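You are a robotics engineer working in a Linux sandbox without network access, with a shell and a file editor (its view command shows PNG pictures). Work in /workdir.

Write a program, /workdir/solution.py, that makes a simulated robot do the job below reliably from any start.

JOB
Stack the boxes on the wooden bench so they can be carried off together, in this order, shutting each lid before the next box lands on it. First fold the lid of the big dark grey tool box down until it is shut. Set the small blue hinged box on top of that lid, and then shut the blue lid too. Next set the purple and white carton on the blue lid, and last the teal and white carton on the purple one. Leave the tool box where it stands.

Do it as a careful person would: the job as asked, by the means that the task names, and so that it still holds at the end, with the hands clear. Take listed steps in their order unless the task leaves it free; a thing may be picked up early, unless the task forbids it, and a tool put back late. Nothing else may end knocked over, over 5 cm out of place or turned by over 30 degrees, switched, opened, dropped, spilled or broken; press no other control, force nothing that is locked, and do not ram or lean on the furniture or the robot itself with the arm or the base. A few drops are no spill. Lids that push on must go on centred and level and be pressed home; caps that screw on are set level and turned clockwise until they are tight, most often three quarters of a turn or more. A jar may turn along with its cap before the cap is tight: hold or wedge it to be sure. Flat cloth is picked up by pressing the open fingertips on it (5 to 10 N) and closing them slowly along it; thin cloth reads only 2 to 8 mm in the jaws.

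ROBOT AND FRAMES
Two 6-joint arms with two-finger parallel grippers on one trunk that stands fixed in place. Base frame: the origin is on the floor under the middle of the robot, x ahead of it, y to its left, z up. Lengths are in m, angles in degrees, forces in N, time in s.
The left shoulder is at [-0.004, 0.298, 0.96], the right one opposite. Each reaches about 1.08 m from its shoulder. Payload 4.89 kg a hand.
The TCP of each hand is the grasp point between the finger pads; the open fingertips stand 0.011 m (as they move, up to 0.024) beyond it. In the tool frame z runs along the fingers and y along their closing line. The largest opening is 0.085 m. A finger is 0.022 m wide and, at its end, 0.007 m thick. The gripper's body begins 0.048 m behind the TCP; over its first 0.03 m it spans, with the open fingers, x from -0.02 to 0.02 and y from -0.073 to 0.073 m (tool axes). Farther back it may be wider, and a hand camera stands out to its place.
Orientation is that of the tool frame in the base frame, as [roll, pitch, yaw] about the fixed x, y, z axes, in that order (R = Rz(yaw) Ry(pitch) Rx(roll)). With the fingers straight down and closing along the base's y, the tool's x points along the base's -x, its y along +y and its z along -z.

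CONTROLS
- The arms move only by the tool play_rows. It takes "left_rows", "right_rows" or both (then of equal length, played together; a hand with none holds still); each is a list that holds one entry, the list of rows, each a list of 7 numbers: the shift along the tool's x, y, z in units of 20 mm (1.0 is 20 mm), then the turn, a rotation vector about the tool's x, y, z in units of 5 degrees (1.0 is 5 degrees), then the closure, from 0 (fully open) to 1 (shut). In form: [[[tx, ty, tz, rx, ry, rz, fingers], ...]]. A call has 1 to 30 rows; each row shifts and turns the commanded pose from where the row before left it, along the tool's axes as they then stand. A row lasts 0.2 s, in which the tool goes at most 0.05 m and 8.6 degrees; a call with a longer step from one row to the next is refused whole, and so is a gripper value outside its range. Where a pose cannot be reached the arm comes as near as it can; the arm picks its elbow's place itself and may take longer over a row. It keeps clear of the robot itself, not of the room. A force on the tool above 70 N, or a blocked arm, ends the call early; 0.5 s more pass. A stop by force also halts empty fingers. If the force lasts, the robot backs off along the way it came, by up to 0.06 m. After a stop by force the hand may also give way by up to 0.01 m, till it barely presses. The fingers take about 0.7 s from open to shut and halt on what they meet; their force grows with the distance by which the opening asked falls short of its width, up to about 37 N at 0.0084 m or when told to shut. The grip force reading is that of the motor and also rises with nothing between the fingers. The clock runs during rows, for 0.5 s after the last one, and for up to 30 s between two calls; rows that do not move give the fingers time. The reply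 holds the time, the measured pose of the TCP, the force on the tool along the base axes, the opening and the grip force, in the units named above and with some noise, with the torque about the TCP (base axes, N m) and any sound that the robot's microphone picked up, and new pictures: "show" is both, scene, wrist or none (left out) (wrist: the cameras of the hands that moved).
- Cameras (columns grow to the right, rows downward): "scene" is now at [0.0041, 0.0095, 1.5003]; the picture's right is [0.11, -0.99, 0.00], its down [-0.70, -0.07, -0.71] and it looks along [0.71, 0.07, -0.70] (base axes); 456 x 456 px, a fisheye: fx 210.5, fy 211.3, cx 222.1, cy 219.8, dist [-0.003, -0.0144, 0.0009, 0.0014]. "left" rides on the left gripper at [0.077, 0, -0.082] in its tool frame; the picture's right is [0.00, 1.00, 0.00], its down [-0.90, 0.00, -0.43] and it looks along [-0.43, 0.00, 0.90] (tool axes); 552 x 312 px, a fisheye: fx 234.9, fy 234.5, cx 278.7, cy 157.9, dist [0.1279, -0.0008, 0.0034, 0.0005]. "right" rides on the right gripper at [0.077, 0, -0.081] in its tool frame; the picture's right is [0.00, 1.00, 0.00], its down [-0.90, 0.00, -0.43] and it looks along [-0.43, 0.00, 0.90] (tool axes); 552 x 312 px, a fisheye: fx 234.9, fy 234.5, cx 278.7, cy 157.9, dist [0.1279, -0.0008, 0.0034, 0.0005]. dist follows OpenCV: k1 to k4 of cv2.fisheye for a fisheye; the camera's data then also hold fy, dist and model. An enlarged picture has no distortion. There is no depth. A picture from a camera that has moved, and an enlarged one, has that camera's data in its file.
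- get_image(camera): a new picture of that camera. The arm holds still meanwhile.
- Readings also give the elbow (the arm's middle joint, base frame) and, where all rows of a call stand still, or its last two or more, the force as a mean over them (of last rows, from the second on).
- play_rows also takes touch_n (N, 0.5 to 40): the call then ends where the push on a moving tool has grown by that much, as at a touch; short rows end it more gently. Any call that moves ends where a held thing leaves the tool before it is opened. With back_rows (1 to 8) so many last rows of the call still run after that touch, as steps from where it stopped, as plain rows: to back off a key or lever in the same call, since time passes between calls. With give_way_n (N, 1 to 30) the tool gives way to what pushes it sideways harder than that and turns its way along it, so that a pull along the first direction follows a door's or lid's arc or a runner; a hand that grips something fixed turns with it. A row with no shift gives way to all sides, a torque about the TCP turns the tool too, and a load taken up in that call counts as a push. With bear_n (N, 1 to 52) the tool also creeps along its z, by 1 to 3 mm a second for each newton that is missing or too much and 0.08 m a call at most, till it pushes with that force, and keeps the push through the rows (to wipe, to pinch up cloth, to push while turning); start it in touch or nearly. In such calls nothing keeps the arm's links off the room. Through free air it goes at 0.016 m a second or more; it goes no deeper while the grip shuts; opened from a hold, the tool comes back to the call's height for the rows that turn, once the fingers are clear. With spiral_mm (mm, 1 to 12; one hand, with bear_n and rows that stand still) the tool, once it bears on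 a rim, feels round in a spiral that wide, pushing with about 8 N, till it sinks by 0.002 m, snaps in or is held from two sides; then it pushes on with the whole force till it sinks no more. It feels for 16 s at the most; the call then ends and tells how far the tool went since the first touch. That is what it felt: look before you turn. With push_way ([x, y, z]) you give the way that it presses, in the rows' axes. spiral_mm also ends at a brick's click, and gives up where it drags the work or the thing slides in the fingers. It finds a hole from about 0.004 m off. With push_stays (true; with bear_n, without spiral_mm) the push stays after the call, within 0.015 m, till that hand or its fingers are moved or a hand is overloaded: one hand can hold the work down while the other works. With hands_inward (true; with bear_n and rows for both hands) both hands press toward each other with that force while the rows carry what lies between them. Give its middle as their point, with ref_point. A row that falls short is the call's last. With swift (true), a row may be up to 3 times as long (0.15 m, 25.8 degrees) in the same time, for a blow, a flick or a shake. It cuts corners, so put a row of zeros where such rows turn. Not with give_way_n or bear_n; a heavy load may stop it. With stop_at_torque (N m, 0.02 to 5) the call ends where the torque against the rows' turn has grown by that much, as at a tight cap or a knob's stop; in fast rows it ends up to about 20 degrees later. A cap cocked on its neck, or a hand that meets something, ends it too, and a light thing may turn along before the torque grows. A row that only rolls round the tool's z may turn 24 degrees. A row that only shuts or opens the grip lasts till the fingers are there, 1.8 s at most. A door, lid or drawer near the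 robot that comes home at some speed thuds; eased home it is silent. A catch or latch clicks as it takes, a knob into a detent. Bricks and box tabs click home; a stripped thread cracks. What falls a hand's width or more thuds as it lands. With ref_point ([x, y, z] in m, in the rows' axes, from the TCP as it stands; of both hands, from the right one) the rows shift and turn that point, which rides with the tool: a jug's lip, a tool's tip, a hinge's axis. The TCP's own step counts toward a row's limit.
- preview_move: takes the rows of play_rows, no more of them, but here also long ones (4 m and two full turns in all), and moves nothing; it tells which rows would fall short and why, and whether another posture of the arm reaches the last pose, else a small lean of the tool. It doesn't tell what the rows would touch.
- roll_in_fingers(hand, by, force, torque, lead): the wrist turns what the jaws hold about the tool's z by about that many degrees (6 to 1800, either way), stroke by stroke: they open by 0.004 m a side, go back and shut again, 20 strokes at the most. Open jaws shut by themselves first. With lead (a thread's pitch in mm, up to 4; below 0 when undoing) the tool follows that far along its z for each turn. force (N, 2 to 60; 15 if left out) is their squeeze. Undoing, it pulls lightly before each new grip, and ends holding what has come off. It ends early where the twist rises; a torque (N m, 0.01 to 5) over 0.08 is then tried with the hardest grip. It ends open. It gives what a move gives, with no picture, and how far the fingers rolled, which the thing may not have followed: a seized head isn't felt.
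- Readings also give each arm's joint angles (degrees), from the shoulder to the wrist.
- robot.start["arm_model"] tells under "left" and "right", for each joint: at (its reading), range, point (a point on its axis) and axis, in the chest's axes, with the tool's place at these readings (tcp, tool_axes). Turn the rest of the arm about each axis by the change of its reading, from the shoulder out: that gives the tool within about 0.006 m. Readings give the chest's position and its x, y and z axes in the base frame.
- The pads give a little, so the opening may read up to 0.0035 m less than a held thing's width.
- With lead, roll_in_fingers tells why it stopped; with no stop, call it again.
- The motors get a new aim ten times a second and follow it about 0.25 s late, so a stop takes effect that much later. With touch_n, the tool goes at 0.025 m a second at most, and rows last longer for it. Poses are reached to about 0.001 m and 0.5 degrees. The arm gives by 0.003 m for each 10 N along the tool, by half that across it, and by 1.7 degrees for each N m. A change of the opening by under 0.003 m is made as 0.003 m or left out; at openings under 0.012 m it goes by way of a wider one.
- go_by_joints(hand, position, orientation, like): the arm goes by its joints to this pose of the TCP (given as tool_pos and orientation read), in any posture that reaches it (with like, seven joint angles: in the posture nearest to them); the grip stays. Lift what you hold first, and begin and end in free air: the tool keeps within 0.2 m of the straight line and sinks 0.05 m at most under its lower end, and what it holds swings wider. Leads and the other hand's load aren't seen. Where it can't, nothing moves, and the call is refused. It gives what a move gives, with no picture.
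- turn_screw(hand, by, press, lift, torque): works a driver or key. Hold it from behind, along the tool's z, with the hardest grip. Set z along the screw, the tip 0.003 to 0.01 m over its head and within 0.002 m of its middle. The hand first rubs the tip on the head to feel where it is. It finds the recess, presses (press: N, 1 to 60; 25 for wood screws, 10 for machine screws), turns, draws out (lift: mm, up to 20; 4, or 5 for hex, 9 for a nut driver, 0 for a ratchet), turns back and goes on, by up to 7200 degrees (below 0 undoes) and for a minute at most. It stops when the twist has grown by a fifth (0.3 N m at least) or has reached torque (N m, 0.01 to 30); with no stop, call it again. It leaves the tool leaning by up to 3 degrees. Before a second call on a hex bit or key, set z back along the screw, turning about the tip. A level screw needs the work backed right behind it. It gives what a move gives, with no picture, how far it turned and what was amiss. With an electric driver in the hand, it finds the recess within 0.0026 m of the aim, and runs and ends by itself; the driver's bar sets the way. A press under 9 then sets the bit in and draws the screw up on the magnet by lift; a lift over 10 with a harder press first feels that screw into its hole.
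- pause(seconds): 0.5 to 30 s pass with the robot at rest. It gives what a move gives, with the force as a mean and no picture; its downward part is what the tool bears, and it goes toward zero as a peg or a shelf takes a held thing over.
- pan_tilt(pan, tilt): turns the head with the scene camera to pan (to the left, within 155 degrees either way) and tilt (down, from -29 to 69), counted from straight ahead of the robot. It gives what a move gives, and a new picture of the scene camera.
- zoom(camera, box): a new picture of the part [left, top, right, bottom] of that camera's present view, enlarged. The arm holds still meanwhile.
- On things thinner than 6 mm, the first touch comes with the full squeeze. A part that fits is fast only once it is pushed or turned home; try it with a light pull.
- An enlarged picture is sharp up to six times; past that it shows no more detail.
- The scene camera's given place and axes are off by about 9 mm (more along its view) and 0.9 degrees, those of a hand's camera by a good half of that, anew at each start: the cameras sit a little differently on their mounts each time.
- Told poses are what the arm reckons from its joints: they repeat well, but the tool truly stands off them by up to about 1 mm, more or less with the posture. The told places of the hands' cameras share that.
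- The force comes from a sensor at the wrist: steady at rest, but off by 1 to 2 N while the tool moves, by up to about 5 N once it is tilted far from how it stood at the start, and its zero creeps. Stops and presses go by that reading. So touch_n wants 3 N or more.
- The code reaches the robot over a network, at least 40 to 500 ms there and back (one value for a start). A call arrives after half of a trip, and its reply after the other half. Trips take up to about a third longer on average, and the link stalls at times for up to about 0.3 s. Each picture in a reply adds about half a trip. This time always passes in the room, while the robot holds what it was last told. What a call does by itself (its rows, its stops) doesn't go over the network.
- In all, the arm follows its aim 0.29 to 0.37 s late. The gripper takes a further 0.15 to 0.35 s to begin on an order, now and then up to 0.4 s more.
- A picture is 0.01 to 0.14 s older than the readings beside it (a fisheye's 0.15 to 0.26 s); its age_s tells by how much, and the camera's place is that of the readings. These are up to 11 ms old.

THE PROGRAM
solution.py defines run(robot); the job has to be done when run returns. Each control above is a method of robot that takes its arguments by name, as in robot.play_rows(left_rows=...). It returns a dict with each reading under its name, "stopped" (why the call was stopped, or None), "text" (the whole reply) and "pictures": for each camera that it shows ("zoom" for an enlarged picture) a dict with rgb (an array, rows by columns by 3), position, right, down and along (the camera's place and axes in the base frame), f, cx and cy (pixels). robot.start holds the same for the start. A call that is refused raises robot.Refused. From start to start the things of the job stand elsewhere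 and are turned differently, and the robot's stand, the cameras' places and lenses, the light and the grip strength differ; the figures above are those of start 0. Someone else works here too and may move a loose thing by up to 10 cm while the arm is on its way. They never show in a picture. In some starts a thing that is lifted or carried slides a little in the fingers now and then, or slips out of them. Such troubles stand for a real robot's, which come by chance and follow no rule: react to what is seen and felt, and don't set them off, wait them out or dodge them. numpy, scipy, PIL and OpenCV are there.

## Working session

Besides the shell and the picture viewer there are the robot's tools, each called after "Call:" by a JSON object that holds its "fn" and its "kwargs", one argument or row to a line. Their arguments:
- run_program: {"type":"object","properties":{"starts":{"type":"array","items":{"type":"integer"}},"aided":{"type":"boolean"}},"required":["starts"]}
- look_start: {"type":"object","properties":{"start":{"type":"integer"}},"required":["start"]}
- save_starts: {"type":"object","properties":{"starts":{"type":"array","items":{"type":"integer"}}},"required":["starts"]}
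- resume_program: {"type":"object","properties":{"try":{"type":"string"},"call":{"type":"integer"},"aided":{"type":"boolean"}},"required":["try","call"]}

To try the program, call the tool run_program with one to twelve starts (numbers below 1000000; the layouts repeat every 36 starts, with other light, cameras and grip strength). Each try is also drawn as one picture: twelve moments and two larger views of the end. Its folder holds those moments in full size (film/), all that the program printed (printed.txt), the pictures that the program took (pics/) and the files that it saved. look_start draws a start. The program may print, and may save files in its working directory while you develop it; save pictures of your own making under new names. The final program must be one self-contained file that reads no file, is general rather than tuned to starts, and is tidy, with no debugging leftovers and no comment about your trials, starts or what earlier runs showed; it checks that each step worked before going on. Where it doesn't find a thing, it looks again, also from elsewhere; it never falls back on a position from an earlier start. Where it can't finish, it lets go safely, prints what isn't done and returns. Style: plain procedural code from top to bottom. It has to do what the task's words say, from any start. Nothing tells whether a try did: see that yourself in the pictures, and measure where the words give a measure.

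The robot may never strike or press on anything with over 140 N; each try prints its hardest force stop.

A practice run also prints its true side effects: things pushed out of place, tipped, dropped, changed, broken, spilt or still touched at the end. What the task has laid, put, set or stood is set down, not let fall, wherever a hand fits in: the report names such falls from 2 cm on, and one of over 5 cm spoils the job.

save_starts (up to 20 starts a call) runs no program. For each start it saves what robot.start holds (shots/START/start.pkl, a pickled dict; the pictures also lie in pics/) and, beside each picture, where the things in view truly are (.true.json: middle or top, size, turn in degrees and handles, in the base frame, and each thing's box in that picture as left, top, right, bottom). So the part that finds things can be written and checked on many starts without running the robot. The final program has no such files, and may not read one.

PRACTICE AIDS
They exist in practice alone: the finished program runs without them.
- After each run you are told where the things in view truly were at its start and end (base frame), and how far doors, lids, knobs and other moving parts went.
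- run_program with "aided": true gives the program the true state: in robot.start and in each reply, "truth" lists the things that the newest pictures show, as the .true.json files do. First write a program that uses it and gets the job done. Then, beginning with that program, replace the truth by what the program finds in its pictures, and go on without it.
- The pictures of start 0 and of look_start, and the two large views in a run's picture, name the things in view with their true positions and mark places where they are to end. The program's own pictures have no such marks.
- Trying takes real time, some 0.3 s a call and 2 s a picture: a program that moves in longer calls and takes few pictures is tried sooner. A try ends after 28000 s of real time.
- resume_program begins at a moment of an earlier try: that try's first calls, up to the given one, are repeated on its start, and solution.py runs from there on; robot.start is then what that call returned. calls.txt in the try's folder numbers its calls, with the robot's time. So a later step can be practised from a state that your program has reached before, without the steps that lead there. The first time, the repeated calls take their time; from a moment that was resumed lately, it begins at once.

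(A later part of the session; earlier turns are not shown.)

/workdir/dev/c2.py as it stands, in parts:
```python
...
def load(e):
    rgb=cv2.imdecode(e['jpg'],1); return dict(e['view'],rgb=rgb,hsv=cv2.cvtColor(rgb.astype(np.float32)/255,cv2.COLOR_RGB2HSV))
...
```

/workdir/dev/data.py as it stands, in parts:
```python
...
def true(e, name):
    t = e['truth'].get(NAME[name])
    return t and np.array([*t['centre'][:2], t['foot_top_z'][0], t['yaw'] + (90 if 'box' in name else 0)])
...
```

```bash
cd /workdir && cat src/45_find.py src/50_plan.py; cat dev/hooks.py; cat build.sh
```

```text
# ---------------------------------------------------------------- finding things

def region(x0, x1, y0, y1, z0=BENCH_Z, z1=BENCH_Z + 0.1):
    return np.array([[x, y, z] for x in (x0, x1) for y in (y0, y1) for z in (z0, z1)])


def head_views(state):
    """The bench from the head, in three parts, with the hands aside."""
    for hand in SIDE:
        park(state, hand)
    return [look(state, 'scene', points) for points in
            (region(0.58, 1.0, -0.3, 0.42, z1=1.05), region(0.56, 1.1, 0.1, 0.8), region(0.58, 1.05, -0.75, -0.1))]


def spot(state, views, name):
    """Note where the views show the thing. Returns whether they do."""
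    T, quality, _ = max((search(state, view, name) for view in views), key=merit)
    if quality > 0.6:
        state['at'][name] = T
    return quality > 0.6


def viewpoints(state, hand, points, distance, blocks):
    """Tool poses from which the hand's camera sees the points, the best first, each from another side."""
    target = points.mean(axis=0)
    ahead = np.degrees(np.arctan2(target[1] - SIDE[hand] * SHOULDER[1], target[0]))
    sight, options = unit([-0.2, 0, 1]), []
    for heading, lean, roll, far in itertools.product((0, -35, 35, -70, 70), (0, 15, 30, 45), range(-135, 181, 45),
                                                      (0, 0.05, 0.11, 0.18)):
        R = pointing(ahead + heading, lean, roll)
        eye = target - R @ sight * (distance + far)
        tool = pose(eye - R @ state['seat'][hand][:3, 3], R)
        if (lean or not heading) and joints_for(hand, tool, 25.0) is not None:
            slant = np.degrees(np.arccos(-(R @ sight)[2]))
            screened = 0.01 - min(0.01, sight_gap(eye, points, blocks))
            options.append((abs(slant - 22) + abs(roll) / 25 + 180 * far + 3000 * screened, eye, tool))
    used = []
    for _, eye, tool in sorted(options, key=lambda option: option[0]):
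        if all(np.linalg.norm(eye - other) > 0.3 * distance for other in used) \
                and clearance(hand, [tool], OPEN, obstacles(state)) > 0.03:
            used.append(eye)
            yield tool


def inspect(state, hand, name):
    """Measure the thing by the hand's camera, near where it was last seen. Returns whether it is there."""
    x, y, z = SIZE[name]
    use(state, hand)
    for attempt in range(3):
        T = state['at'][name]
        height = z if name == TOOL_BOX else top_of(name) if not state['lid'].get(name, 0) else 0.09
        distance = 0.13 + 1.25 * max(x, y) + 0.07 * attempt * (name not in HINGE)
        choices = list(itertools.islice(viewpoints(state, hand, apply(T, ring(x, y, height)), distance,
                                                   obstacles(state, [name])), attempt + 1))
        if not choices:
            return False
        travel(state, hand, choices[-1])
        wide = 0.06 + 0.06 * attempt
        view = look(state, hand, apply(T, np.vstack([ring(x + wide, y + wide, 0), ring(x + wide, y + wide, height)])))
        found, quality, seen = search(state, view, name)
        if quality > 0.6:
            state['at'][name] = found
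        if quality > (0.78 if name in HINGE else 0.72) and seen > 0.6:
            for other in (PURPLE, TEAL):
                if other != name and (other not in state['at'] or state['at'][other][2, 3] == BENCH_Z):
                    found, quality, seen = search(state, view, other)
                    if quality > 0.78 and (seen > 0.8 or other not in state['at']):
                        state['at'][other] = found
            map_clutter(state, view)
            return True
    return False


def nearer_hand(state, name):
    return 'right' if name in state['at'] and state['at'][name][1, 3] < state['at'][TOOL_BOX][1, 3] - 0.1 else 'left'


def searching_views(state, name):
    """Views in which to look for a thing: from the head, round the tool box, and over the whole bench."""
    yield head_views(state)
    for place in ((0.2, 0.16), (0.05, 0.4), (0.2, -0.12), (0, -0.42), (-0.12, 0)) if TOOL_BOX in state['at'] else ():
        hand, T = 'left' if place[1] >= 0 else 'right', state['at'][TOOL_BOX] @ pose([*place, 0])
        use(state, hand)
        tools = viewpoints(state, hand, apply(T, ring(0.03, 0.03, 0.045)), 0.36, obstacles(state))
        for tool in itertools.islice(tools, 2):
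            travel(state, hand, tool)
            yield [look(state, hand, apply(T, ring(0.2, 0.2, 0)))]
    for hand, side in SIDE.items():
        use(state, hand)
        travel(state, hand, pose([0.5, 0.25 * side, 1.4], pointing(0, 50)))
        yield [look(state, hand, region(0.6, 1.1, -0.3 * side, 0.7 * side))]


def find(state, hand, name):
    """Measure the thing, looking for it all over the bench if need be."""
    if name in state['at'] and inspect(state, hand, name):
        return
    state['at'].pop(name, None)
    for views in searching_views(state, name):
        if spot(state, views, name) and inspect(state, nearer_hand(state, name), name):
            return
        state['at'].pop(name, None)
    raise Unfinished('the %s is not to be found' % name)


def find_furniture(state):
    """Measure the foot of the green chest, which tells how far back the furniture stands."""
    for y in (-0.45, -0.55):
        travel(state, 'right', pose([0.62, y, 1.32], pointing(0, 25)))
        view = look(state, 'right', region(0.88, 1.1, -0.7, -0.15))
        green = on_plane(view, np.argwhere(morph(coloured(view, 'chest'), cv2.MORPH_OPEN, 3))[:, ::-1], BENCH_Z)
        foot = green[np.all(np.abs(green[:, :2] - [1.0, -0.42]) < [0.15, 0.3], axis=1), 0]
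        if len(foot) > 300:
            state['furniture'] = furniture(np.percentile(foot, 1))
            return


def survey(state):
    """Calibrate the cameras and note where the furniture and the things stand."""
    state['lens']['scene'] = state['robot'].pan_tilt(pan=0, tilt=33)['pictures']['scene']
    for hand in SIDE:
        calibrate(state, hand)
    find_furniture(state)
    views = head_views(state)
    spot(state, views, TOOL_BOX)
    find(state, 'left', TOOL_BOX)

    # The tool box is now known exactly, and tells how far the head's camera is off.
    starts = [[x, y, 0] for x in (0, -0.04, 0.04) for y in (0, -0.03, 0.03)]
    shift, quality, _ = fit_thing(state, views[0], TOOL_BOX, coloured(views[0], TOOL_BOX),
                                  lambda v: shifted(state['at'][TOOL_BOX], v), starts, [0.01, 0.01, 0.01])
    if quality > 0.75:
        state['correction']['scene'] = state['correction']['scene'] @ pose(-shift @ views[0]['eye'][:3, :3])
        views = [dict(view, eye=shifted(view['eye'], -shift)) for view in views]
    for name in ORDER[1:]:
        if name not in state['at']:
            spot(state, views, name)
    for view in views:
        map_clutter(state, view)


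# ---------------------------------------------------------------- planning a carry

HELD_WIDTH = {BLUE_BOX: 0.003, PURPLE: 0.06, TEAL: 0.06}
LOOSE_WIDTH = {BLUE_BOX: 0.035, PURPLE: 0.08, TEAL: 0.08}
LIFT = {BLUE_BOX: 0.068, PURPLE: 0.033, TEAL: 0.033}
APPROACH = 0.055


def grips(name):
    """Tool poses in the thing's frame, the more upright first: across a carton, or on a side wall of the blue box."""
    _, y, z = SIZE[name]
    middles = [[0.028, s * (y - 0.002), z - 0.021] for s in (1, -1)] if name == BLUE_BOX else [[0, 0, z - 0.016]]
    return [backed(pose(middle, pointing(0, lean, roll)), tip_ahead(HELD_WIDTH[name]) - 0.013)
            for lean in sorted(range(-50, 51, 5), key=abs) for middle in middles for roll in (0, 180)]


def grip_fits(hand, name, T, grip, blocks):
    """Whether the open hand can come to this grip on the thing at T, and leave it."""
    tool = T @ grip
    if joints_for(hand, tool, 22.0) is None or joints_for(hand, shifted(tool, UP * LIFT[name]), 19.0) is None:
        return False
    own = blocks_of(name, T, LID_OPEN)
    body = block(T, [-SIZE[name][0], -SIZE[name][1], 0], np.array(SIZE[name]) - [0, 0, 0.008 * (name == BLUE_BOX)])
    way = [backed(tool, d) for d in (APPROACH, APPROACH / 2, 0)]
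    return (clearance(hand, way, LOOSE_WIDTH[name], blocks + own[1:]) > 0.005
            and clearance(hand, way[2:], HELD_WIDTH[name], [], [body]) > 0.001)


def load_gaps(name, grip, poses, blocks):
    """For each pose and block, the gap to the held thing, which may droop and slide in the fingers."""
    load, middle = skin(name, LID_OPEN), pose(grip[:3, 3])
    droop = 12 * np.sign(grip[1, 3]) if name == BLUE_BOX else 0
    load = swept(load, [np.eye(4), middle @ pose(UP * -0.013, turn('x', droop)) @ inverse(middle)])
    balls = swept(load, poses)
    return np.column_stack([gaps(balls, obstacle).reshape(len(poses), -1).min(axis=1) for obstacle in blocks])


def carry_path(hand, name, start, goal, grip, blocks):
    """Level poses of the held thing, over the bench, from just above start to just above goal, or None."""
    a, b = (np.append(T[:3, 3] + UP * LIFT[name], yaw_of(T)) for T in (start, goal))
    ends = [standing(x, y, yaw, z) for x, y, z, yaw in (a, b)]
    at_start, at_goal = load_gaps(name, grip, ends, blocks) - 0.003
    arm_room = min(0.02, *(clearance(hand, [T @ grip], HELD_WIDTH[name], blocks) - 0.003 for T in ends))
    rolls = [joints_for(hand, T @ grip)[5] for T in ends]
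    b[3] = a[3] + min((wrap(b[3] - a[3]) + k for k in (0, 360, -360)),
                      key=lambda turned: abs(rolls[1] - rolls[0] - SIDE[hand] * turned))
    shoulder = SHOULDER[:2] * [1, SIDE[hand]]
    chance = np.random.default_rng(0)
    for attempt in range(80):
        draw, corners = min(1.0, attempt / 40), [a]
        for share in (0.15, 0.85):
            via = a + (b - a) * np.clip(share + draw * chance.normal(0, 0.3, 4), 0, 1)
            via[:2] += unit(shoulder - via[:2]) * draw * chance.uniform(0, 0.12) + draw * chance.normal(0, 0.03, 2)
            via[0] = max(via[0], min(a[0], b[0], bench_edge(blocks) + 0.09))
            via[2] = max(a[2], b[2]) + 0.015 - draw * chance.uniform(0, 0.15) * (share < 0.5) * (b[2] > a[2] + 0.05)
            corners.append(via)
        values = [a]
        for p, q in zip(corners, corners[1:] + [b]):
            n = int(max(np.linalg.norm(q[:3] - p[:3]) / 0.025, abs(q[3] - p[3]) / 6)) + 1
            values += [p + (q - p) * k / n for k in range(1, n + 1)]
        path = [standing(x, y, yaw, z) for x, y, z, yaw in values]
        tools = [T @ grip for T in path]

        # Only near its ends may the way run as close to an obstacle as those do.
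        growth = 0.002 * (1 - draw) * np.arange(len(path))[:, None]
        room = np.minimum(0.025, np.minimum(at_start + growth, at_goal + growth[::-1]))
        if (joints_along(hand, tools) and np.all(load_gaps(name, grip, path, blocks) >= room)
                and clearance(hand, tools, HELD_WIDTH[name], blocks) >= arm_room):
            return path
    return None


def plan_carry(hand, name, start, goals, blocks, suits=lambda goal: True):
    """The first suitable goal that some grip serves, with that grip and the way there, or None."""
    usable = [grip for grip in grips(name) if grip_fits(hand, name, start, grip, blocks)]
    for goal in goals if usable else ():
        serving = [grip for grip in usable if grip_fits(hand, name, goal, grip, blocks)]
        for grip in serving if serving and suits(goal) else ():
            path = carry_path(hand, name, start, goal, grip, blocks)
            if path:
                return goal, grip, path
    return None


def stack_goals(state, name):
    """Poses on the stack for the thing, the better first. The blue box goes flat beside the lid's handle."""
    below = ORDER[ORDER.index(name) - 1]
    top = state['at'][below] @ pose(UP * top_of(below))
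    if name == BLUE_BOX:
        return [top @ standing(0, -HANDLE[1] - SIZE[name][0] - 0.004, 90, 0)]
    turns = (0, -15, 15, -30, 30) if name == TEAL else (75, 60, 90, 45, 0)
    inward = 0.012 if name == PURPLE else 0
    return [top @ standing(inward, 0, yaw + half, 0) for yaw in turns for half in (0, 180)]


def clutter_gap(state, name, poses):
    """How near the thing comes to the tools on the bench at these poses."""
    points = BENCH_GRID[state['clutter'] > 0]
    return gap(np.column_stack([points, np.zeros(len(points))]), [blocks_of(name, T)[0] for T in poses])


def bench_spots(state, hand, name, yaws):
    """Free poses on the bench on this hand's side of the tool box, the nearer first."""
    blocks, load = obstacles(state, [name]), skin(name, LID_OPEN)
    places = [apply(state['at'][TOOL_BOX], [x, SIDE[hand] * y, 0])
              for x in np.arange(-0.04, 0.18, 0.035) for y in np.arange(0.28, 0.54, 0.035)]
    for x, y, _ in sorted(places, key=lambda p: np.linalg.norm(p - state['at'][name][:3, 3])):
        for T in (standing(x, y, yaw) for yaw in yaws):
            placed = swept(load, [T])
            if (placed[:, 0].min() > bench_edge(blocks) and gap(placed, blocks[1:]) > 0.04
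                    and clutter_gap(state, name, [T]) > 0.03):
                yield T


def lid_spots(state, name, yaws):
    """Poses for a carton before the handle of the tool box, where one hand can leave it for the other."""
    box, others = state['at'][TOOL_BOX], obstacles(state, [name, TOOL_BOX])
    places = [apply(box, [-0.064, y, top_of(TOOL_BOX)]) for y in np.arange(0, 0.13, 0.03)]
    for x, y, z in sorted(places, key=lambda p: abs(p[1] - 0.02)):
        for T in (standing(x, y, yaw, z) for yaw in yaws):
            load = swept(skin(name), [T])
            if gap(load, blocks_of(TOOL_BOX, box)[2:]) > 0.006 and gap(load, others) > 0.03:
                yield T


def around(T, distance):
    """The pose, and poses as far off it as a thing may come to stand."""
    x, y, z = T[:3, 3]
    return [T] + [standing(x + distance, y + k * distance, yaw_of(T) + 1000 * k * distance, z) for k in (1, -1)]


def plan_move(state, name):
    """The hand, goal, grip and path of the next carry: to the stack, or else to a place that leads there."""
    T, blocks, goals = state['at'][name], obstacles(state, [name]), stack_goals(state, name)
    hands = sorted(SIDE, key=lambda hand: -SIDE[hand] * (T[1, 3] - 0.08))
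    able = [hand for hand in hands
            if any(grip_fits(hand, name, goal, grip, blocks) for goal in goals for grip in grips(name))]
    for hand in able:
        plan = plan_carry(hand, name, T, goals, blocks)
        if plan:
            return (hand, *plan)
    yaws = sorted(range(0, 360, 20), key=lambda yaw: abs(wrap(yaw - yaw_of(T))))
    stops = [(hand, bench_spots(state, hand, name, yaws)) for hand in able if hand == hands[0]]
    if name != BLUE_BOX:
        stops += [(hand, lid_spots(state, name, yaws)) for hand in reversed(able)]
    for second, spots in stops:
        plan = plan_carry(hands[0], name, T, spots, blocks, lambda spot: all(
            plan_carry(second, name, near, goals, blocks) for near in around(spot, 0.004)))
        if plan:
            return (hands[0], *plan)
    return None


def fingertip_poses(hand, point, blocks, touched, room=0.01, least_bend=24.0):
    """Tool poses that put the shut fingertips on a level surface at the point, the more upright first."""
    ahead = np.degrees(np.arctan2(point[1] - SIDE[hand] * SHOULDER[1], point[0]))
    headings = sorted(range(-70, 71, 10), key=abs)
    for lean, heading, roll in itertools.product(range(0, 71, 5), headings, (0, 180, 90, -90)):
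        tips = pose(point + UP * 0.008 * np.sin(np.radians(lean)), pointing(ahead + heading, lean, roll))
        T = backed(tips, tip_ahead(0))
        if (lean or not heading) and joints_for(hand, T, least_bend) is not None \
                and clearance(hand, [shifted(T, UP * 0.03), T], 0, blocks, touched) > room:
            yield T


def drag_ways(state, hand, name):
    """Ways over the bench to where the carton can be gripped, the shorter and roomier first."""
    T, load, blocks = state['at'][name], skin(name), obstacles(state, [name])
    goals = (goal for goal in bench_spots(state, hand, name, [yaw_of(T)]) if difference(T, goal)[0] > 0.03 and all(
        any(grip_fits(hand, name, near, grip, blocks) for grip in grips(name)[:30]) for near in around(goal, 0.012)))
    ways = []
    for goal in itertools.islice(goals, 12):
        for share in ([0.5, 0.5, 0], [0.2, 0.6, 0], [0.1, 0.4, 0], [0, 0.6, 0], [0, 1, 0], [0.6, 0, 0], [1, 0, 0]):
            way = [T] + through([T, shifted(T, (goal - T)[:3, 3] * share), goal], 0.008)
            room = np.array([[gap(swept(load, [step]), blocks[1:]), clutter_gap(state, name, [step])] for step in way])
            if room[:, 0].min() > min(0.007, room[0, 0] - 0.002):
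                ways.append((len(way) + 400 * np.maximum(0.02 - room, 0).sum(), way))
    return [way for _, way in sorted(ways, key=lambda scored: scored[0])]


def plan_drag(state, hand, name):
    """Tool poses that draw a carton by its top toward where it can be gripped, and its pose there, or None."""
    T, blocks, ways = state['at'][name], obstacles(state, [name]), drag_ways(state, hand, name)
    middle, corners = ring(0.02, 0, top_of(name))[::2], ring(0.037, 0.021, top_of(name))
    for points, room, least_bend in (([middle.mean(axis=0), *middle], 0.01, 24.0), (corners, 0.002, 17.0)):
        touches = [touch for point in apply(T, points) for touch in itertools.islice(
            fingertip_poses(hand, point, blocks, blocks_of(name, T), room, least_bend), 30)]
        for way, touch in itertools.product(ways + [way[:7] for way in ways], touches):
            tools = [step @ inverse(T) @ touch for step in way]
            if clearance(hand, tools[::2], 0, blocks) > 0.8 * room:
                return tools, way[-1]
    return None


# ================= development hooks (not part of the final program)
import pickle, time as _time, traceback
LOG = []
TRUTH = {}
NAME = {PURPLE: 'staple carton', TEAL: 'anchor carton', BLUE_BOX: 'lunch box', TOOL_BOX: 'tool box'}
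_S = {}
WATCH = set()
def _note(reply):
    for t in reply.get('truth') or []:
        TRUTH[t['name']] = t
class _Robot:
    def __init__(self, robot): self.r = robot; self.start = robot.start; self.Refused = robot.Refused; self.n = 0; _note(robot.start)
    def __getattr__(self, k):
        f = getattr(self.r, k)
        def g(**kw):
            reply = f(**kw); _note(reply); self.n += 1
            if k == 'play_rows' and reply['stopped'] and 'changed by as much' not in reply['stopped']: _p('   STOP', reply['stopped'][:150])
            heard = [l for l in reply['text'].split('\n') if l.startswith('heard')]
            if heard: _p('   ', heard)
            if k == 'play_rows' and WATCH & {f.name for f in traceback.extract_stack()}:
                h = 'left' if 'left_rows' in kw else 'right'
                tr = lambda n: TRUTH.get(n, {})
                _p('   w', len(kw[h + '_rows'][0]), 'tcp', reply[h + '_tool_pos'], 'F', reply[h + '_ft_force'], 'T', reply[h + '_ft_torque'], 'w', reply[h + '_grip_width'], 'box', tr('tool box').get('centre'), tr('tool box').get('yaw'), 'lid', tr('second tool box lid').get('now'), *(['blue', tr('lunch box').get('centre'), tr('lunch box').get('yaw'), tr('lunch box').get('tilt'), tr('lunch box lid').get('now')] if h == 'right' else []))
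            return reply
        return g
_out = open('trace.txt', 'w')
def _p(*a):
    s = _S.get('state')
    print('%3d %5.0f' % (s['robot'].n, s['reply']['time']) if s else '', *a, file=_out, flush=True)
def _true(name):
    t = TRUTH.get(NAME[name])
    if t is None: return None
    return np.array([*t['centre'][:2], t['foot_top_z'][0], t['yaw'] + (90 if name in HINGE else 0), t['tilt']])
def _err(name, T):
    t = _true(name)
    if T is None: return 'none'
    s = '(%.3f %.3f %.3f %.0f)' % (*T[:3, 3], yaw_of(T))
    tilt = np.degrees(np.arccos(min(1, T[2, 2])))
    mid = apply(T, UP * SIZE[name][2] / 2)
    if t is not None: s += ' err %.1f %.1f %.1f yaw %.1f tilt %.0f/%d' % (*((mid[:2] - t[:2]) * 1000), (mid[2] - TRUTH[NAME[name]]['centre'][2]) * 1000, wrap(yaw_of(T) - t[3]), tilt, t[4])
    return s
def _wrap(fname, after):
    f = globals()[fname]
    def g(*a, **kw):
        t0 = _time.process_time(); r = f(*a, **kw); after(r, _time.process_time() - t0, *a, **kw); return r
    globals()[fname] = g
def _keep(r, dt, state, camera, points):
    LOG.append({'n': state['robot'].n, 'camera': camera, 'view': {k: v for k, v in r.items() if k not in ('hsv', 'rgb')}, 'jpg': cv2.imencode('.png', r['rgb'])[1], 'truth': {k: dict(v) for k, v in TRUTH.items()},
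                'at': dict(state['at']), 'lid': dict(state['lid']), 'tool': None if camera == 'scene' else measured(state, camera), 'by': traceback.extract_stack()[-3].name})
_wrap('look', _keep)
def _fit(r, dt, view, mask, hidden, parts, place, *a, **k):
    by = [f.name for f in traceback.extract_stack()]
    LOG[-1].setdefault('fits', []).append((place(r[0]), parts, r[1], r[2]))
    if 'search' not in by: _p('   fit', [b for b in by if b not in ('g', 'fit_thing', '_fit')][-1], np.round(r[0], 4), 'q %.2f s %.2f' % r[1:])
_wrap('fit', _fit)
_wrap('search', lambda r, dt, s, v, n: r[0] is not None and _p('   search', n, _err(n, r[0]), 'q %.2f s %.2f %.1fs' % (r[1], r[2], dt)))
_wrap('calibrate', lambda r, dt, s, h: _p('calibrate', h, np.round(s['correction'][h][:3, 3] * 1000, 1)))
_wrap('inspect', lambda r, dt, s, h, n: _p('inspect', h, n, r))
_wrap('find_handle', lambda r, dt, s, h: _p('handle', r, _err(TOOL_BOX, s['at'][TOOL_BOX])))
_wrap('press_lid', lambda r, dt, s, h, n, x, y: _p('press', n, r, [t['now'] for k, t in TRUTH.items() if 'lid' in k]))
_wrap('fold_tool_lid', lambda r, dt, s: _p('fold tool', r, _err(TOOL_BOX, s['at'][TOOL_BOX]), [t['now'] for k, t in TRUTH.items() if 'lid' in k]))
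_wrap('fold_blue_lid', lambda r, dt, s: _p('fold blue', _err(BLUE_BOX, s['at'][BLUE_BOX]), [t['now'] for k, t in TRUTH.items() if 'lid' in k]))
_wrap('plan_move', lambda r, dt, s, n: _p('plan', n, r and ('%s goal (%.3f %.3f %.3f %.0f) grip (%.2f %.2f) lean %.0f' % (r[0], *r[1][:3, 3], yaw_of(r[1]), *r[2][:2, 3], np.degrees(np.arccos(-r[2][2, 2])))), '%.1fs' % dt))
_wrap('take', lambda r, dt, s, h, n, g: _p('take', n, r, 'w', opening(s, h), s['reply'][h + '_grasp_force'], 'Fz', s['reply'][h + '_ft_force'][2], _err(n, measured(s, h) @ inverse(g))))
_wrap('grip_seen', lambda r, dt, s, h, n, g: _p('in hand', 'w', opening(s, h), s['reply'][h + '_grasp_force'], 'Fz', s['reply'][h + '_ft_force'][2], 'nominal', _err(n, measured(s, h) @ inverse(g)).split(')')[1], '| seen', 'none' if r is g else _err(n, measured(s, h) @ inverse(r)).split(')')[1]))
_wrap('set_down', lambda r, dt, s, h, n, goal, g: _p('set down', n, 'dz %.1f' % (1000 * (measured(s, h) - goal @ g)[2, 3]), 'F', s['reply'][h + '_ft_force'], s['reply'][h + '_grasp_force']))
_wrap('carry', lambda r, dt, s, h, n, *a: _p('carried', n, r, _err(n, s['at'][n])))
_wrap('drag', lambda r, dt, s, h, n: _p('dragged', n, _err(n, s['at'][n]), '%.1fs' % dt))
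_wrap('survey', lambda r, dt, s: _p('survey', [(n, _err(n, T)) for n, T in s['at'].items()], 'scene', np.round(s['correction']['scene'][:3, 3] * 1000)))
_wrap('plan_drag', lambda r, dt, s, h, n: r and _p('dragplan', np.round(s['at'][n][:2, 3], 3), '->', np.round(r[1][:2, 3], 3), 'lean %.0f' % np.degrees(np.arccos(-r[0][0][2, 2])), '%.1fs' % dt))
def _first(r, dt, robot): _S['state'] = r
_wrap('first_state', _first)
_run = run
def run(robot):
    try:
        _run(_Robot(robot))
    finally:
        s = _S['state']
        _p('end', [(n, _true(n)) for n in ORDER])
        pickle.dump(LOG, open('log.pkl', 'wb')); pickle.dump({k: v for k, v in s.items() if k not in ('robot', 'reply')}, open('state.pkl', 'wb'))
#!/bin/sh
cd /workdir
cat src/*.py > final.py
if [ "$1" = final ]; then cp final.py solution.py; else cat final.py dev/hooks.py $1 > solution.py; fi
python3 -m py_compile solution.py && python3 -m pyflakes final.py 2>/dev/null
wc -l final.py
```

```bash
cd /workdir && cat src/20_arm.py src/40_see.py; ls runs | tail -8
```

```text
# ---------------------------------------------------------------- arm model

def arm_frames(hand, q):
    """Tool pose and link points for joint angles in degrees."""
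    s = SIDE[hand]
    heading, upper, lower = np.radians([-s * q[0], q[1], q[1] + q[2]])
    pitch, swing, roll = np.radians([q[3] - q[1] - q[2], q[4], s * q[5]])
    ahead = np.array([np.cos(heading), np.sin(heading), 0])
    left = np.array([-ahead[1], ahead[0], 0])
    shoulder = SHOULDER * [1, s, 1]
    elbow = shoulder + UPPER_ARM * (np.sin(upper) * ahead + np.cos(upper) * UP)
    wrist1 = elbow + FOREARM * (np.sin(lower) * ahead + np.cos(lower) * UP)
    link = np.cos(pitch) * ahead + np.sin(pitch) * UP
    wrist2 = wrist1 - s * WRIST_SIDE * left
    wrist3 = wrist2 + WRIST_LINK * link
    across = np.sin(pitch) * ahead - np.cos(pitch) * UP
    z = np.sin(swing) * across - s * np.cos(swing) * left
    third = np.sin(swing) * left + s * np.cos(swing) * across
    x = -np.cos(roll) * link - np.sin(roll) * third
    tool = pose(wrist3 + HAND * z, np.column_stack([x, np.cross(z, x), z]))
    return tool, (elbow, wrist1, wrist2, wrist3, link, z, s * left)


def joints_for(hand, T, least_bend=16.0):
    """Joint angles for a tool pose with the elbow up, or None where it is out of easy reach."""
    s = SIDE[hand]
    z = T[:3, 2]
    wrist = T[:3, 3] - HAND * z - SHOULDER * [1, s, 1]
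    radius = np.hypot(wrist[0], wrist[1])
    if radius < 0.2:
        return None
    heading = np.arctan2(wrist[1], wrist[0]) + s * np.arcsin(WRIST_SIDE / radius)
    c, n = np.cos(heading), np.sin(heading)
    z_ahead, z_left = c * z[0] + n * z[1], c * z[1] - n * z[0]
    pitch = np.arctan2(z_ahead, -z[2])
    link = np.array([c * np.cos(pitch), n * np.cos(pitch), np.sin(pitch)])
    wrist = wrist - WRIST_LINK * link
    out, high = c * wrist[0] + n * wrist[1], wrist[2]
    cosine = (out ** 2 + high ** 2 - UPPER_ARM ** 2 - FOREARM ** 2) / (2 * UPPER_ARM * FOREARM)
    if not -0.85 < cosine < np.cos(np.radians(least_bend)) or abs(z_left) > 0.9:
        return None
    bend = np.arccos(cosine)
    upper = np.arctan2(out, high) - np.arctan2(FOREARM * np.sin(bend), UPPER_ARM + FOREARM * cosine)
    roll = s * np.arctan2(-link @ T[:3, 1], -link @ T[:3, 0])
    q = np.degrees([-s * heading, upper, bend, pitch + upper + bend, np.arccos(-s * z_left), roll])
    return q if abs(q[5]) < 170 and q[3] < 265 else None


def tip_ahead(width):
    """How far the fingertips stand beyond the TCP at this opening."""
    sine = width / 2 / 0.057 - 0.087
    return 0.011 + 0.057 * (np.sqrt(1 - sine ** 2) - 0.7524)


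def finger_balls(width):
    """Balls (x, y, z, radius in the tool frame) that cover the two pads."""
    tip = tip_ahead(width)
    return np.array([[x, s * (width / 2 + r), tip - back, r]
                     for s in (1, -1) for x in (-0.007, 0.007)
                     for back, r in ((0.004, 0.004), (0.017, 0.005), (0.03, 0.007))])


def body_balls(width):
    """Balls that cover the finger links, the gripper's body and its camera."""
    links = [[x, s * (width / 2 + 0.012), tip_ahead(width) - 0.047, 0.012]
             for s in (1, -1) for x in (-0.008, 0.008)]
    span = 0.028 + 0.33 * width
    palm = [[0, y * span, -0.066, 0.021] for y in (-1, -0.5, 0, 0.5, 1)]
    knuckles = [[0, s * 0.045, -0.092, 0.022] for s in (1, -1)]
    trunk = [[0, 0, z, 0.042] for z in (-0.112, -0.14, -0.17, -0.2)]
    camera = [[0.083, 0, -0.095, 0.024], [0.06, 0, -0.125, 0.016]]
    return np.array(links + palm + knuckles + trunk + camera)


def arm_balls(elbow, wrist1, wrist2, wrist3, link, z, outward):
    """Balls that cover the forearm and the wrist."""
    balls = [[*(elbow + (wrist1 - elbow) * k), 0.054] for k in (0.2, 0.35, 0.5, 0.65, 0.8)]
    balls += [[*p, 0.062] for p in (wrist1 + 0.02 * outward, wrist1 - 0.04 * outward, wrist2 - 0.025 * link,
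                                    wrist2 + 0.03 * link, wrist3, wrist3 - 0.025 * z)]
    return np.array(balls + [[*elbow, 0.07]])


def gaps(balls, obstacle):
    """The distance from each ball to a block."""
    into, half = obstacle
    outside = np.abs(apply(into, balls[:, :3])) - half
    return np.linalg.norm(np.maximum(outside, 0), axis=1) + np.minimum(outside.max(axis=1), 0) - balls[:, 3]


def gap(balls, blocks):
    """The smallest distance from the balls to the blocks."""
    return min((gaps(balls, obstacle).min(initial=1.0) for obstacle in blocks), default=1.0)


def swept(balls, poses):
    """The balls, given in a moving frame, at each of its poses."""
    return np.vstack([np.column_stack([apply(T, balls[:, :3]), balls[:, 3]]) for T in poses])


def joints_along(hand, poses):
    """Joint angles for each pose, or None where the arm cannot follow them."""
    joints = []
    for T in poses:
        q = joints_for(hand, T)
        if q is None or (joints and np.abs(q - joints[-1]).max() > 90):
            return None
        joints.append(q)
    return joints


def arm_gap(hand, joints, width, blocks, touched=()):
    """The smallest gap to the blocks at these joint angles. The pads may meet the touched blocks."""
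    poses, links = zip(*(arm_frames(hand, q) for q in joints))
    rest_of_arm = np.vstack([swept(body_balls(width), poses)] + [arm_balls(*points) for points in links])
    return min(gap(swept(finger_balls(width), poses), blocks), gap(rest_of_arm, [*blocks, *touched]))


def clearance(hand, poses, width, blocks, touched=()):
    """The smallest gap along the tool poses, or -1 out of reach."""
    joints = joints_along(hand, poses)
    return arm_gap(hand, joints, width, blocks, touched) if joints else -1.0


# ---------------------------------------------------------------- seeing

HUES = {BLUE_BOX: (205, 241, 0.27), PURPLE: (246, 310, 0.15), TEAL: (150, 197, 0.15), 'chest': (80, 148, 0.3)}
BENCH_GRID = np.array([[x, y, BENCH_Z + 0.01] for x in np.arange(0.55, 1.2, 0.008)
                       for y in np.arange(-0.85, 0.85, 0.008)])


def camera_pose(picture):
    return pose(picture['position'], np.column_stack([picture['right'], picture['down'], picture['along']]))


def look(state, camera, points):
    """An enlarged view round the points, by the head's camera ('scene') or that of a hand."""
    lens = state['lens'][camera]
    if camera == 'scene':
        eye = camera_pose(lens)
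    else:
        rest(state, camera, rows=1)
        eye = measured(state, camera) @ state['seat'][camera]
    seen = apply(inverse(eye), points)
    aside = np.linalg.norm(seen[:, :2], axis=1, keepdims=True) + 1e-9
    angle = np.arctan2(aside, seen[:, 2:])
    pixels = [lens['cx'], lens['cy']] + lens['f'] * angle * (1 + lens['dist'][0] * angle ** 2) * seen[:, :2] / aside
    size = np.array(lens['rgb'].shape[1::-1])
    side = np.clip(np.ptp(pixels, axis=0).max() + 16, 90, size.min())
    corner = np.clip((pixels.min(axis=0) + pixels.max(axis=0) - side) / 2, 0, size - side)
    box = [int(v) for v in (*corner, *(corner + side))]
    picture = state['robot'].zoom(camera=camera, box=box)['pictures']['zoom']
    rgb = cv2.GaussianBlur(picture['rgb'], (0, 0), 0.8)
    return {'rgb': rgb, 'hsv': cv2.cvtColor(rgb.astype(np.float32) / 255, cv2.COLOR_RGB2HSV),
            'eye': camera_pose(picture) @ state['correction'][camera],
            'f': picture['f'], 'middle': np.array([picture['cx'], picture['cy']]),
            'fingers': [] if camera == 'scene' else finger_solids(measured(state, camera), opening(state, camera))}


def finger_solids(tool, width):
    """Convex parts that enclose the gripper as the hand's camera sees it."""
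    tip, parts = tip_ahead(width), [np.vstack([ring(0.022, 0.07, -0.048), ring(0.038, 0.07, -0.08)])]
    for s in (1, -1):
        for near, far, half, inner, outer in ((tip - 0.04, tip, 0.011, 0, 0.008), (-0.05, tip - 0.011, 0.009, 0, 0.016),
                                              (-0.05, tip - 0.036, 0.02, -0.006, 0.03)):
            parts.append([[x, s * (width / 2 + y), z]
                          for x in (-half, half) for y in (inner, outer) for z in (near, far)])
        parts.append(parts[-1] + [[x, s * y, -0.055] for x in (-0.02, 0.02) for y in (0.01, 0.073)])
    return [apply(tool, points) for points in parts]


def project(view, points):
    seen = (points - view['eye'][:3, 3]) @ view['eye'][:3, :3]
    return seen[:, :2] / np.maximum(seen[:, 2:], 0.01) * view['f'] + view['middle']


def on_plane(view, pixels, z):
    """Where the lines of sight through the pixels meet the level plane at height z."""
    eye = view['eye']
    rays = (np.array(pixels, float) - view['middle']) / view['f'] @ eye[:3, :2].T + eye[:3, 2]
    return eye[:3, 3] + rays * (z - eye[2, 3]) / np.minimum(rays[..., 2:], -0.01)


def paint(view, parts):
    """The filled outline of convex parts, 255 inside."""
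    canvas = np.zeros(view['rgb'].shape[:2], np.uint8)
    for points in parts:
        corners = (np.clip(project(view, points), -2e4, 2e4) * 16).astype(np.int32)
        cv2.fillConvexPoly(canvas, cv2.convexHull(corners), 255, cv2.LINE_AA, 4)
    return canvas


def morph(image, operation, size):
    size = int(size) // 2 * 2 + 1
    return cv2.morphologyEx(image.astype(np.uint8) if image.dtype == bool else image, operation, np.ones((size, size)))


def coloured(view, name):
    """The pixels that have the thing's colour."""
    hue, saturation, value = cv2.split(view['hsv'])
    if name == TOOL_BOX:
        return (value < 0.45 * np.percentile(value, 85)) & ((saturation < 0.33) | (saturation * value < 0.04))
    low, high, least = HUES[name]
    return binary_fill_holes((hue > low) & (hue < high) & (saturation > least) & (saturation * value > 0.035))


def sight_gap(eye, points, blocks):
    """How near the lines of sight from the eye to the points come to the blocks."""
    along = np.vstack([points + (eye - points) * k for k in np.linspace(0.04, 0.9, 16)])
    return gap(np.column_stack([along, np.zeros(len(along))]), blocks)


def covered(state, view, names):
    """The pixels that the fingers and these things take up."""
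    parts = [apply(state['at'][name], points) for name in names for points in solids(name, state['lid'].get(name, 0))]
    return morph(paint(view, parts + view['fingers']), cv2.MORPH_DILATE, 7) > 0


def fit(view, mask, hidden, parts, place, starts, steps, stripe=None):
    """The values for which place(values) puts the parts best on the mask.

    Also returns how well they fit (0 to 1) and what share of them is in sight.
    A stripe is a patch on the parts that is white instead.
    """
    weights = np.where(mask, 0.7, np.where(hidden, -0.02, -0.3)).astype(np.float32)
    layers = [(parts, weights)]
    if stripe is not None:
        blue = view['rgb'][..., 2].astype(np.float32)
        round_it = (morph(mask, cv2.MORPH_DILATE, 51) > morph(mask, cv2.MORPH_DILATE, 11)) & ~hidden
        whiter = np.clip(blue / np.percentile(blue[round_it], 70) - 1, -0.2, 0.2) if round_it.any() else 0 * blue
        layers.append(([stripe], np.where(mask, -0.3, np.where(hidden, 0, whiter)).astype(np.float32) - weights))

    def cost(values):
        T, total = place(values), 0.0
        for group, worth in layers:
            canvas = paint(view, [apply(T, points) for points in group])
            x, y, w, h = cv2.boundingRect(canvas)
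            total -= np.vdot(worth[y:y + h, x:x + w], canvas[y:y + h, x:x + w].astype(np.float32))
        return float(total)

    def improve(values, scale, rounds):
        simplex = np.vstack([values, values + np.diag(steps) * scale])
        return minimize(cost, values, method='Nelder-Mead', options={'initial_simplex': simplex, 'maxfev': rounds}).x

    tries = [improve(np.array(start, float), 1.0, 80) for start in sorted(starts, key=cost)[:8]]
    best = improve(improve(min(tries, key=cost), 0.5, 130), -0.2, 100)
    placed = [apply(place(best), points) for points in parts]
    inside = paint(view, placed) > 127
    shown = inside & (mask | ~hidden)
    if stripe is None:
        hits = (inside & mask).sum()
    else:
        hits = (shown & (morph(mask, cv2.MORPH_CLOSE, 0.2 * np.sqrt(inside.sum()) + 1) > 0)
                | shown & (paint(view, [apply(place(best), stripe)]) > 127)).sum()
    astray = (mask & ~inside & (morph(inside, cv2.MORPH_DILATE, 41) > 0)).sum()
    corners = project(view, np.vstack(placed))
    framed = ((corners > 0) & (corners < mask.shape[::-1])).all(axis=1).mean()
    return best, hits / max(1, shown.sum() + astray), framed * shown.sum() / max(1, inside.sum())


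def fit_thing(state, view, name, mask, place, starts, steps):
    """Fit the thing's shape, allowing for what stands in front of it."""
    x, y, z = SIZE[name]
    parts = solids(name, state['lid'].get(name, 0))[:1 if name == TOOL_BOX else 2]
    corners = apply(place(np.array(starts[0], float)), np.vstack([ring(x, y, 0.4 * z), ring(x, y, z)]))
    before = [other for other, T in state['at'].items() if other != name
              and sight_gap(view['eye'][:3, 3], corners, blocks_of(other, T, state['lid'].get(other, 0))) < 0.002]
    stripe = None if name in HINGE else ring(x, STRIPE / 2, z) + [0, STRIPE / 2 - y, 0]
    return fit(view, mask, covered(state, view, before), parts, place, starts, steps, stripe)


def levels(state, name, point=None, margin=0.0):
    """Heights of what the thing may stand on; with a point, only of those under it."""
    heights = [BENCH_Z]
    for other in ORDER[:ORDER.index(name)]:
        if other in state['at'] and not state['lid'].get(other, 0):
            T = state['at'][other]
            if point is None or np.all(np.abs(apply(inverse(T), point)[:2]) < np.add(SIZE[other][:2], margin)):
                heights.append(T[2, 3] + top_of(other))
    return heights


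def merit(found):
    _, quality, seen = found
    return quality * min(1, seen + 0.4)


def search(state, view, name):
    """The best pose for the thing in this view, how well it fits and what share of it is in sight."""
    mask = coloured(view, name)
    if name == TOOL_BOX:
        mask &= ~covered(state, view, [])
    solid = morph(mask, cv2.MORPH_OPEN, 9 if name == TOOL_BOX else 3)
    solid = morph(solid, cv2.MORPH_CLOSE, 0 if name in HINGE else 25)
    _, labels, stats, middles = cv2.connectedComponentsWithStats(solid)
    best = (None, 0.0, 0.0)
    for label in 1 + np.argsort(-stats[1:, cv2.CC_STAT_AREA])[:3]:
        for z in levels(state, name):
            middle = on_plane(view, middles[label], z + 0.7 * SIZE[name][2])
            pixel = np.linalg.norm(middle - view['eye'][:3, 3]) / view['f']
            if (stats[label, cv2.CC_STAT_AREA] * pixel ** 2 < 0.5 * SIZE[name][0] * SIZE[name][1]
                    or not 0.52 < middle[0] < 1.2 or abs(middle[1]) > 0.9
                    or z not in levels(state, name, middle, 0.03)):
                continue
            starts = [[*middle[:2], yaw] for yaw in ((0, -15, 15) if name == TOOL_BOX else range(0, 360, 15))]
            if name == BLUE_BOX and state['lid'][name]:
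                starts = [[*standing(*start)[:2] @ [-0.04, 0, 0, 1], start[2]] for start in starts]
            if name in state['at']:
                starts.append([*state['at'][name][:2, 3], yaw_of(state['at'][name])])
            near = mask & (morph(labels == label, cv2.MORPH_DILATE, 0.06 / pixel) > 0)
            values, quality, seen = fit_thing(state, view, name, near, lambda v: standing(*v, z),
                                              starts, [0.012, 0.012, 10])
            if name == BLUE_BOX and not state['lid'][name] and name in state['at']:
                # Shut, it looks the same from both ends.
                values[2] += 180 * (abs(wrap(values[2] - yaw_of(state['at'][name]))) > 90)
            best = max(best, (standing(*values, z), quality, seen), key=merit)
    return best


def map_clutter(state, view):
    """Note where this view shows tools and the like on the bench, and where it shows none."""
    _, saturation, value = cv2.split(view['hsv'])
    tools = morph((value < 0.36 * np.percentile(value, 85)) | (saturation > 0.56), cv2.MORPH_OPEN, 3)
    known = morph(covered(state, view, state['at']), cv2.MORPH_DILATE, 9) > 0
    u, v = np.round(project(view, BENCH_GRID)).astype(int).T
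    cells = np.flatnonzero((u >= 0) & (v >= 0) & (u < tools.shape[1]) & (v < tools.shape[0]))
    cells = cells[~known[v[cells], u[cells]]]
    state['clutter'][cells] = tools[v[cells], u[cells]]
    for name, T in state['at'].items():
        shade = 0.008 + 0.3 * SIZE[name][2]
        state['clutter'][np.all(np.abs(apply(inverse(T), BENCH_GRID)) < np.add(SIZE[name], shade), axis=1)] = 0


def calibrate(state, hand):
    """Correct the place of the hand's camera by the outline of its open fingers against the wall."""
    edge = np.array([point for y in (0.0427, -0.0427) for point in
                     [[-0.0107, y, z] for z in (0.001, -0.006, -0.013)] + [[x, y, 0.011] for x in (-0.004, 0, 0.004)]
                     + [[0.0088, y * k, 0.011] for k in (1.05, 1.08, 1.12)]])
    spread = np.array([0.003, 0.003, 0.006, 0.005, 0.005, 0.005])
    for lean, z in ((65, 1.45), (80, 1.5)):
        travel(state, hand, pose([0.55, 0.55 * SIDE[hand], z], pointing(0, lean)))
        view = look(state, hand, apply(state['aim'][hand], edge * [1, 1.35, 1]))
        points = apply(measured(state, hand), edge)
        grey = view['rgb'].mean(axis=2)
        u, v = project(view, points).mean(axis=0).astype(int)
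        dark = (grey < 0.62 * np.median(grey[v - 40:v + 40, u - 60:u + 60])).astype(np.uint8)
        outside = cv2.distanceTransform(1 - dark, cv2.DIST_L2, 0) - cv2.distanceTransform(dark, cv2.DIST_L2, 0)
        outside = cv2.GaussianBlur(outside, (0, 0), 1.0).astype(float)

        def correction(values):
            return pose((values * spread)[:3], spin((values * spread)[3:]))

        def misses(values):
            pixels = project(dict(view, eye=view['eye'] @ correction(values)), points)
            return np.append(map_coordinates(outside, pixels.T[::-1], order=1, mode='nearest') / 0.7, values)

        result = least_squares(misses, np.zeros(6), loss='soft_l1', f_scale=2)
        if np.abs(result.fun[:len(edge)]).max() < 3:
            state['correction'][hand] = correction(result.x)
            return
044_start1024
044_start1028
044_start1030
044_start1035
044_start1036
044_start1037
045_start1011
046_start1011
```

```bash
cd /workdir && ls runs/046_start1011 runs/046_start1011/pics runs/045_start1011/pics | head -80; cat dev/mont.py; ls shots | head -50
```

```text
runs/045_start1011/pics:
118_scene.json
118_scene.png
119_left.json
119_left.png
120_right.json
120_right.png
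123_zoom.json
123_zoom.png
124_right.json
124_right.png
125_scene.json
125_scene.png
128_zoom.json
128_zoom.png
132_zoom.json
132_zoom.png
136_zoom.json
136_zoom.png
140_zoom.json
140_zoom.png
152_zoom.json
152_zoom.png
156_zoom.json
156_zoom.png
161_zoom.json
161_zoom.png
164_zoom.json
164_zoom.png
176_zoom.json
176_zoom.png
181_zoom.json
181_zoom.png
185_zoom.json
185_zoom.png
189_zoom.json
189_zoom.png
200_zoom.json
200_zoom.png
204_zoom.json
204_zoom.png
207_zoom.json
207_zoom.png
211_zoom.json
211_zoom.png
219_right.json
219_right.png
220_scene.json
220_scene.png
224_zoom.json
224_zoom.png
227_zoom.json
227_zoom.png
231_zoom.json
231_zoom.png
234_zoom.json
234_zoom.png
237_zoom.json
237_zoom.png
249_zoom.json
249_zoom.png
253_zoom.json
253_zoom.png
262_zoom.json
262_zoom.png
265_zoom.json
265_zoom.png
272_zoom.json
272_zoom.png
280_zoom.json
280_zoom.png
285_right.json
285_right.png
286_scene.json
286_scene.png
289_zoom.json
289_zoom.png
290_right.json
290_right.png
291_scene.json
import sys
from PIL import Image, ImageDraw
def mont(files, out, cols=3, size=None):
    ims=[Image.open(f).convert('RGB') if isinstance(f,str) else f for f in files]
    if size: ims=[im.resize((size,int(im.height*size/im.width)),Image.LANCZOS) for im in ims]
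    w=max(i.width for i in ims); h=max(i.height for i in ims)
    rows=(len(ims)+cols-1)//cols
    M=Image.new('RGB',(w*cols,h*rows))
    for k,im in enumerate(ims):
        M.paste(im,((k%cols)*w,(k//cols)*h))
        if isinstance(files[k],str): ImageDraw.Draw(M).text(((k%cols)*w+3,(k//cols)*h+3),'/'.join(files[k].split('/')[-3::2]),fill=(255,255,0))
    M.save(out)
if __name__=='__main__':
    mont(sys.argv[4:],sys.argv[1],int(sys.argv[2]),int(sys.argv[3]) or None)
0
1
10
11
12
13
14
15
16
17
18
19
2
20
21
22
23
24
25
26
27
28
29
3
30
31
32
33
34
35
4
5
6
7
8
9
```

```bash
cd /workdir && ls runs/046_start1011/pics; R=runs/045_start1011/pics; python3 dev/mont.py dev/out.png 3 520 $R/128_zoom.png $R/140_zoom.png $R/164_zoom.png $R/189_zoom.png $R/237_zoom.png $R/289_zoom.png; cat runs/046_start1011/printed.txt | head -30; python3 - <<'E'
import json,glob
f=sorted(glob.glob('/workdir/shots/0/pics/*scene*.true.json'))[0]
for t in json.load(open(f)) if isinstance(json.load(open(f)),list) else json.load(open(f))['things']:
    if 'lunch' in t['name']: print(t)
E
```

```text
119_scene.json
119_scene.png
120_left.json
120_left.png
121_right.json
121_right.png
127_right.json
127_right.png
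128_scene.json
128_scene.png
129_zoom.json
129_zoom.png
132_right.json
132_right.png
133_scene.json
133_scene.png
134_zoom.json
134_zoom.png
137_right.json
137_right.png
138_scene.json
138_scene.png
139_zoom.json
139_zoom.png
142_right.json
142_right.png
143_scene.json
143_scene.png
146_right.json
146_right.png
147_scene.json
147_scene.png
150_right.json
150_right.png
151_scene.json
151_scene.png
st 0 F [-0.9, -0.7, 1.8] z -0.0003 [0.754, -0.472, 0.922] 40.0 0 lid 2.6
st 1 F [-1.2, -0.6, 1.1] z -0.0005 [0.754, -0.472, 0.922] 40.0 0 lid 2.6
st 2 F [-1.6, -0.6, 1.3] z -0.0012 [0.756, -0.47, 0.922] 40.0 0 lid 2.6
st 3 F [-0.9, -0.7, 1.7] z -0.0014 [0.756, -0.47, 0.922] 40.0 0 lid 2.6
st 4 F [-1.7, -0.8, 2.1] z -0.0008 [0.761, -0.465, 0.922] 41.0 0 lid 2.6
st 5 F [-1.3, -0.3, 1.3] z -0.0010 [0.761, -0.465, 0.922] 41.0 0 lid 2.6
{'name': 'lunch box', 'centre': [0.695, -0.445, 0.921], 'size': [0.21, 0.138, 0.043], 'yaw': 81.0, 'tilt': 0, 'foot_top_z': [0.9, 0.943], 'box': [312, 196, 351, 229]}
{'name': 'lunch box lid', 'centre': [0.584, -0.428, 1.01], 'handles': [[0.583, -0.428, 1.081]], 'moves': 'turns', 'axis': [-0.15, -0.99, 0.0], 'pivot': [0.625, -0.434, 0.944], 'now': 105.0, 'shut_open': [0.0, 105.0], 'box': [317, 195, 371, 227]}
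```

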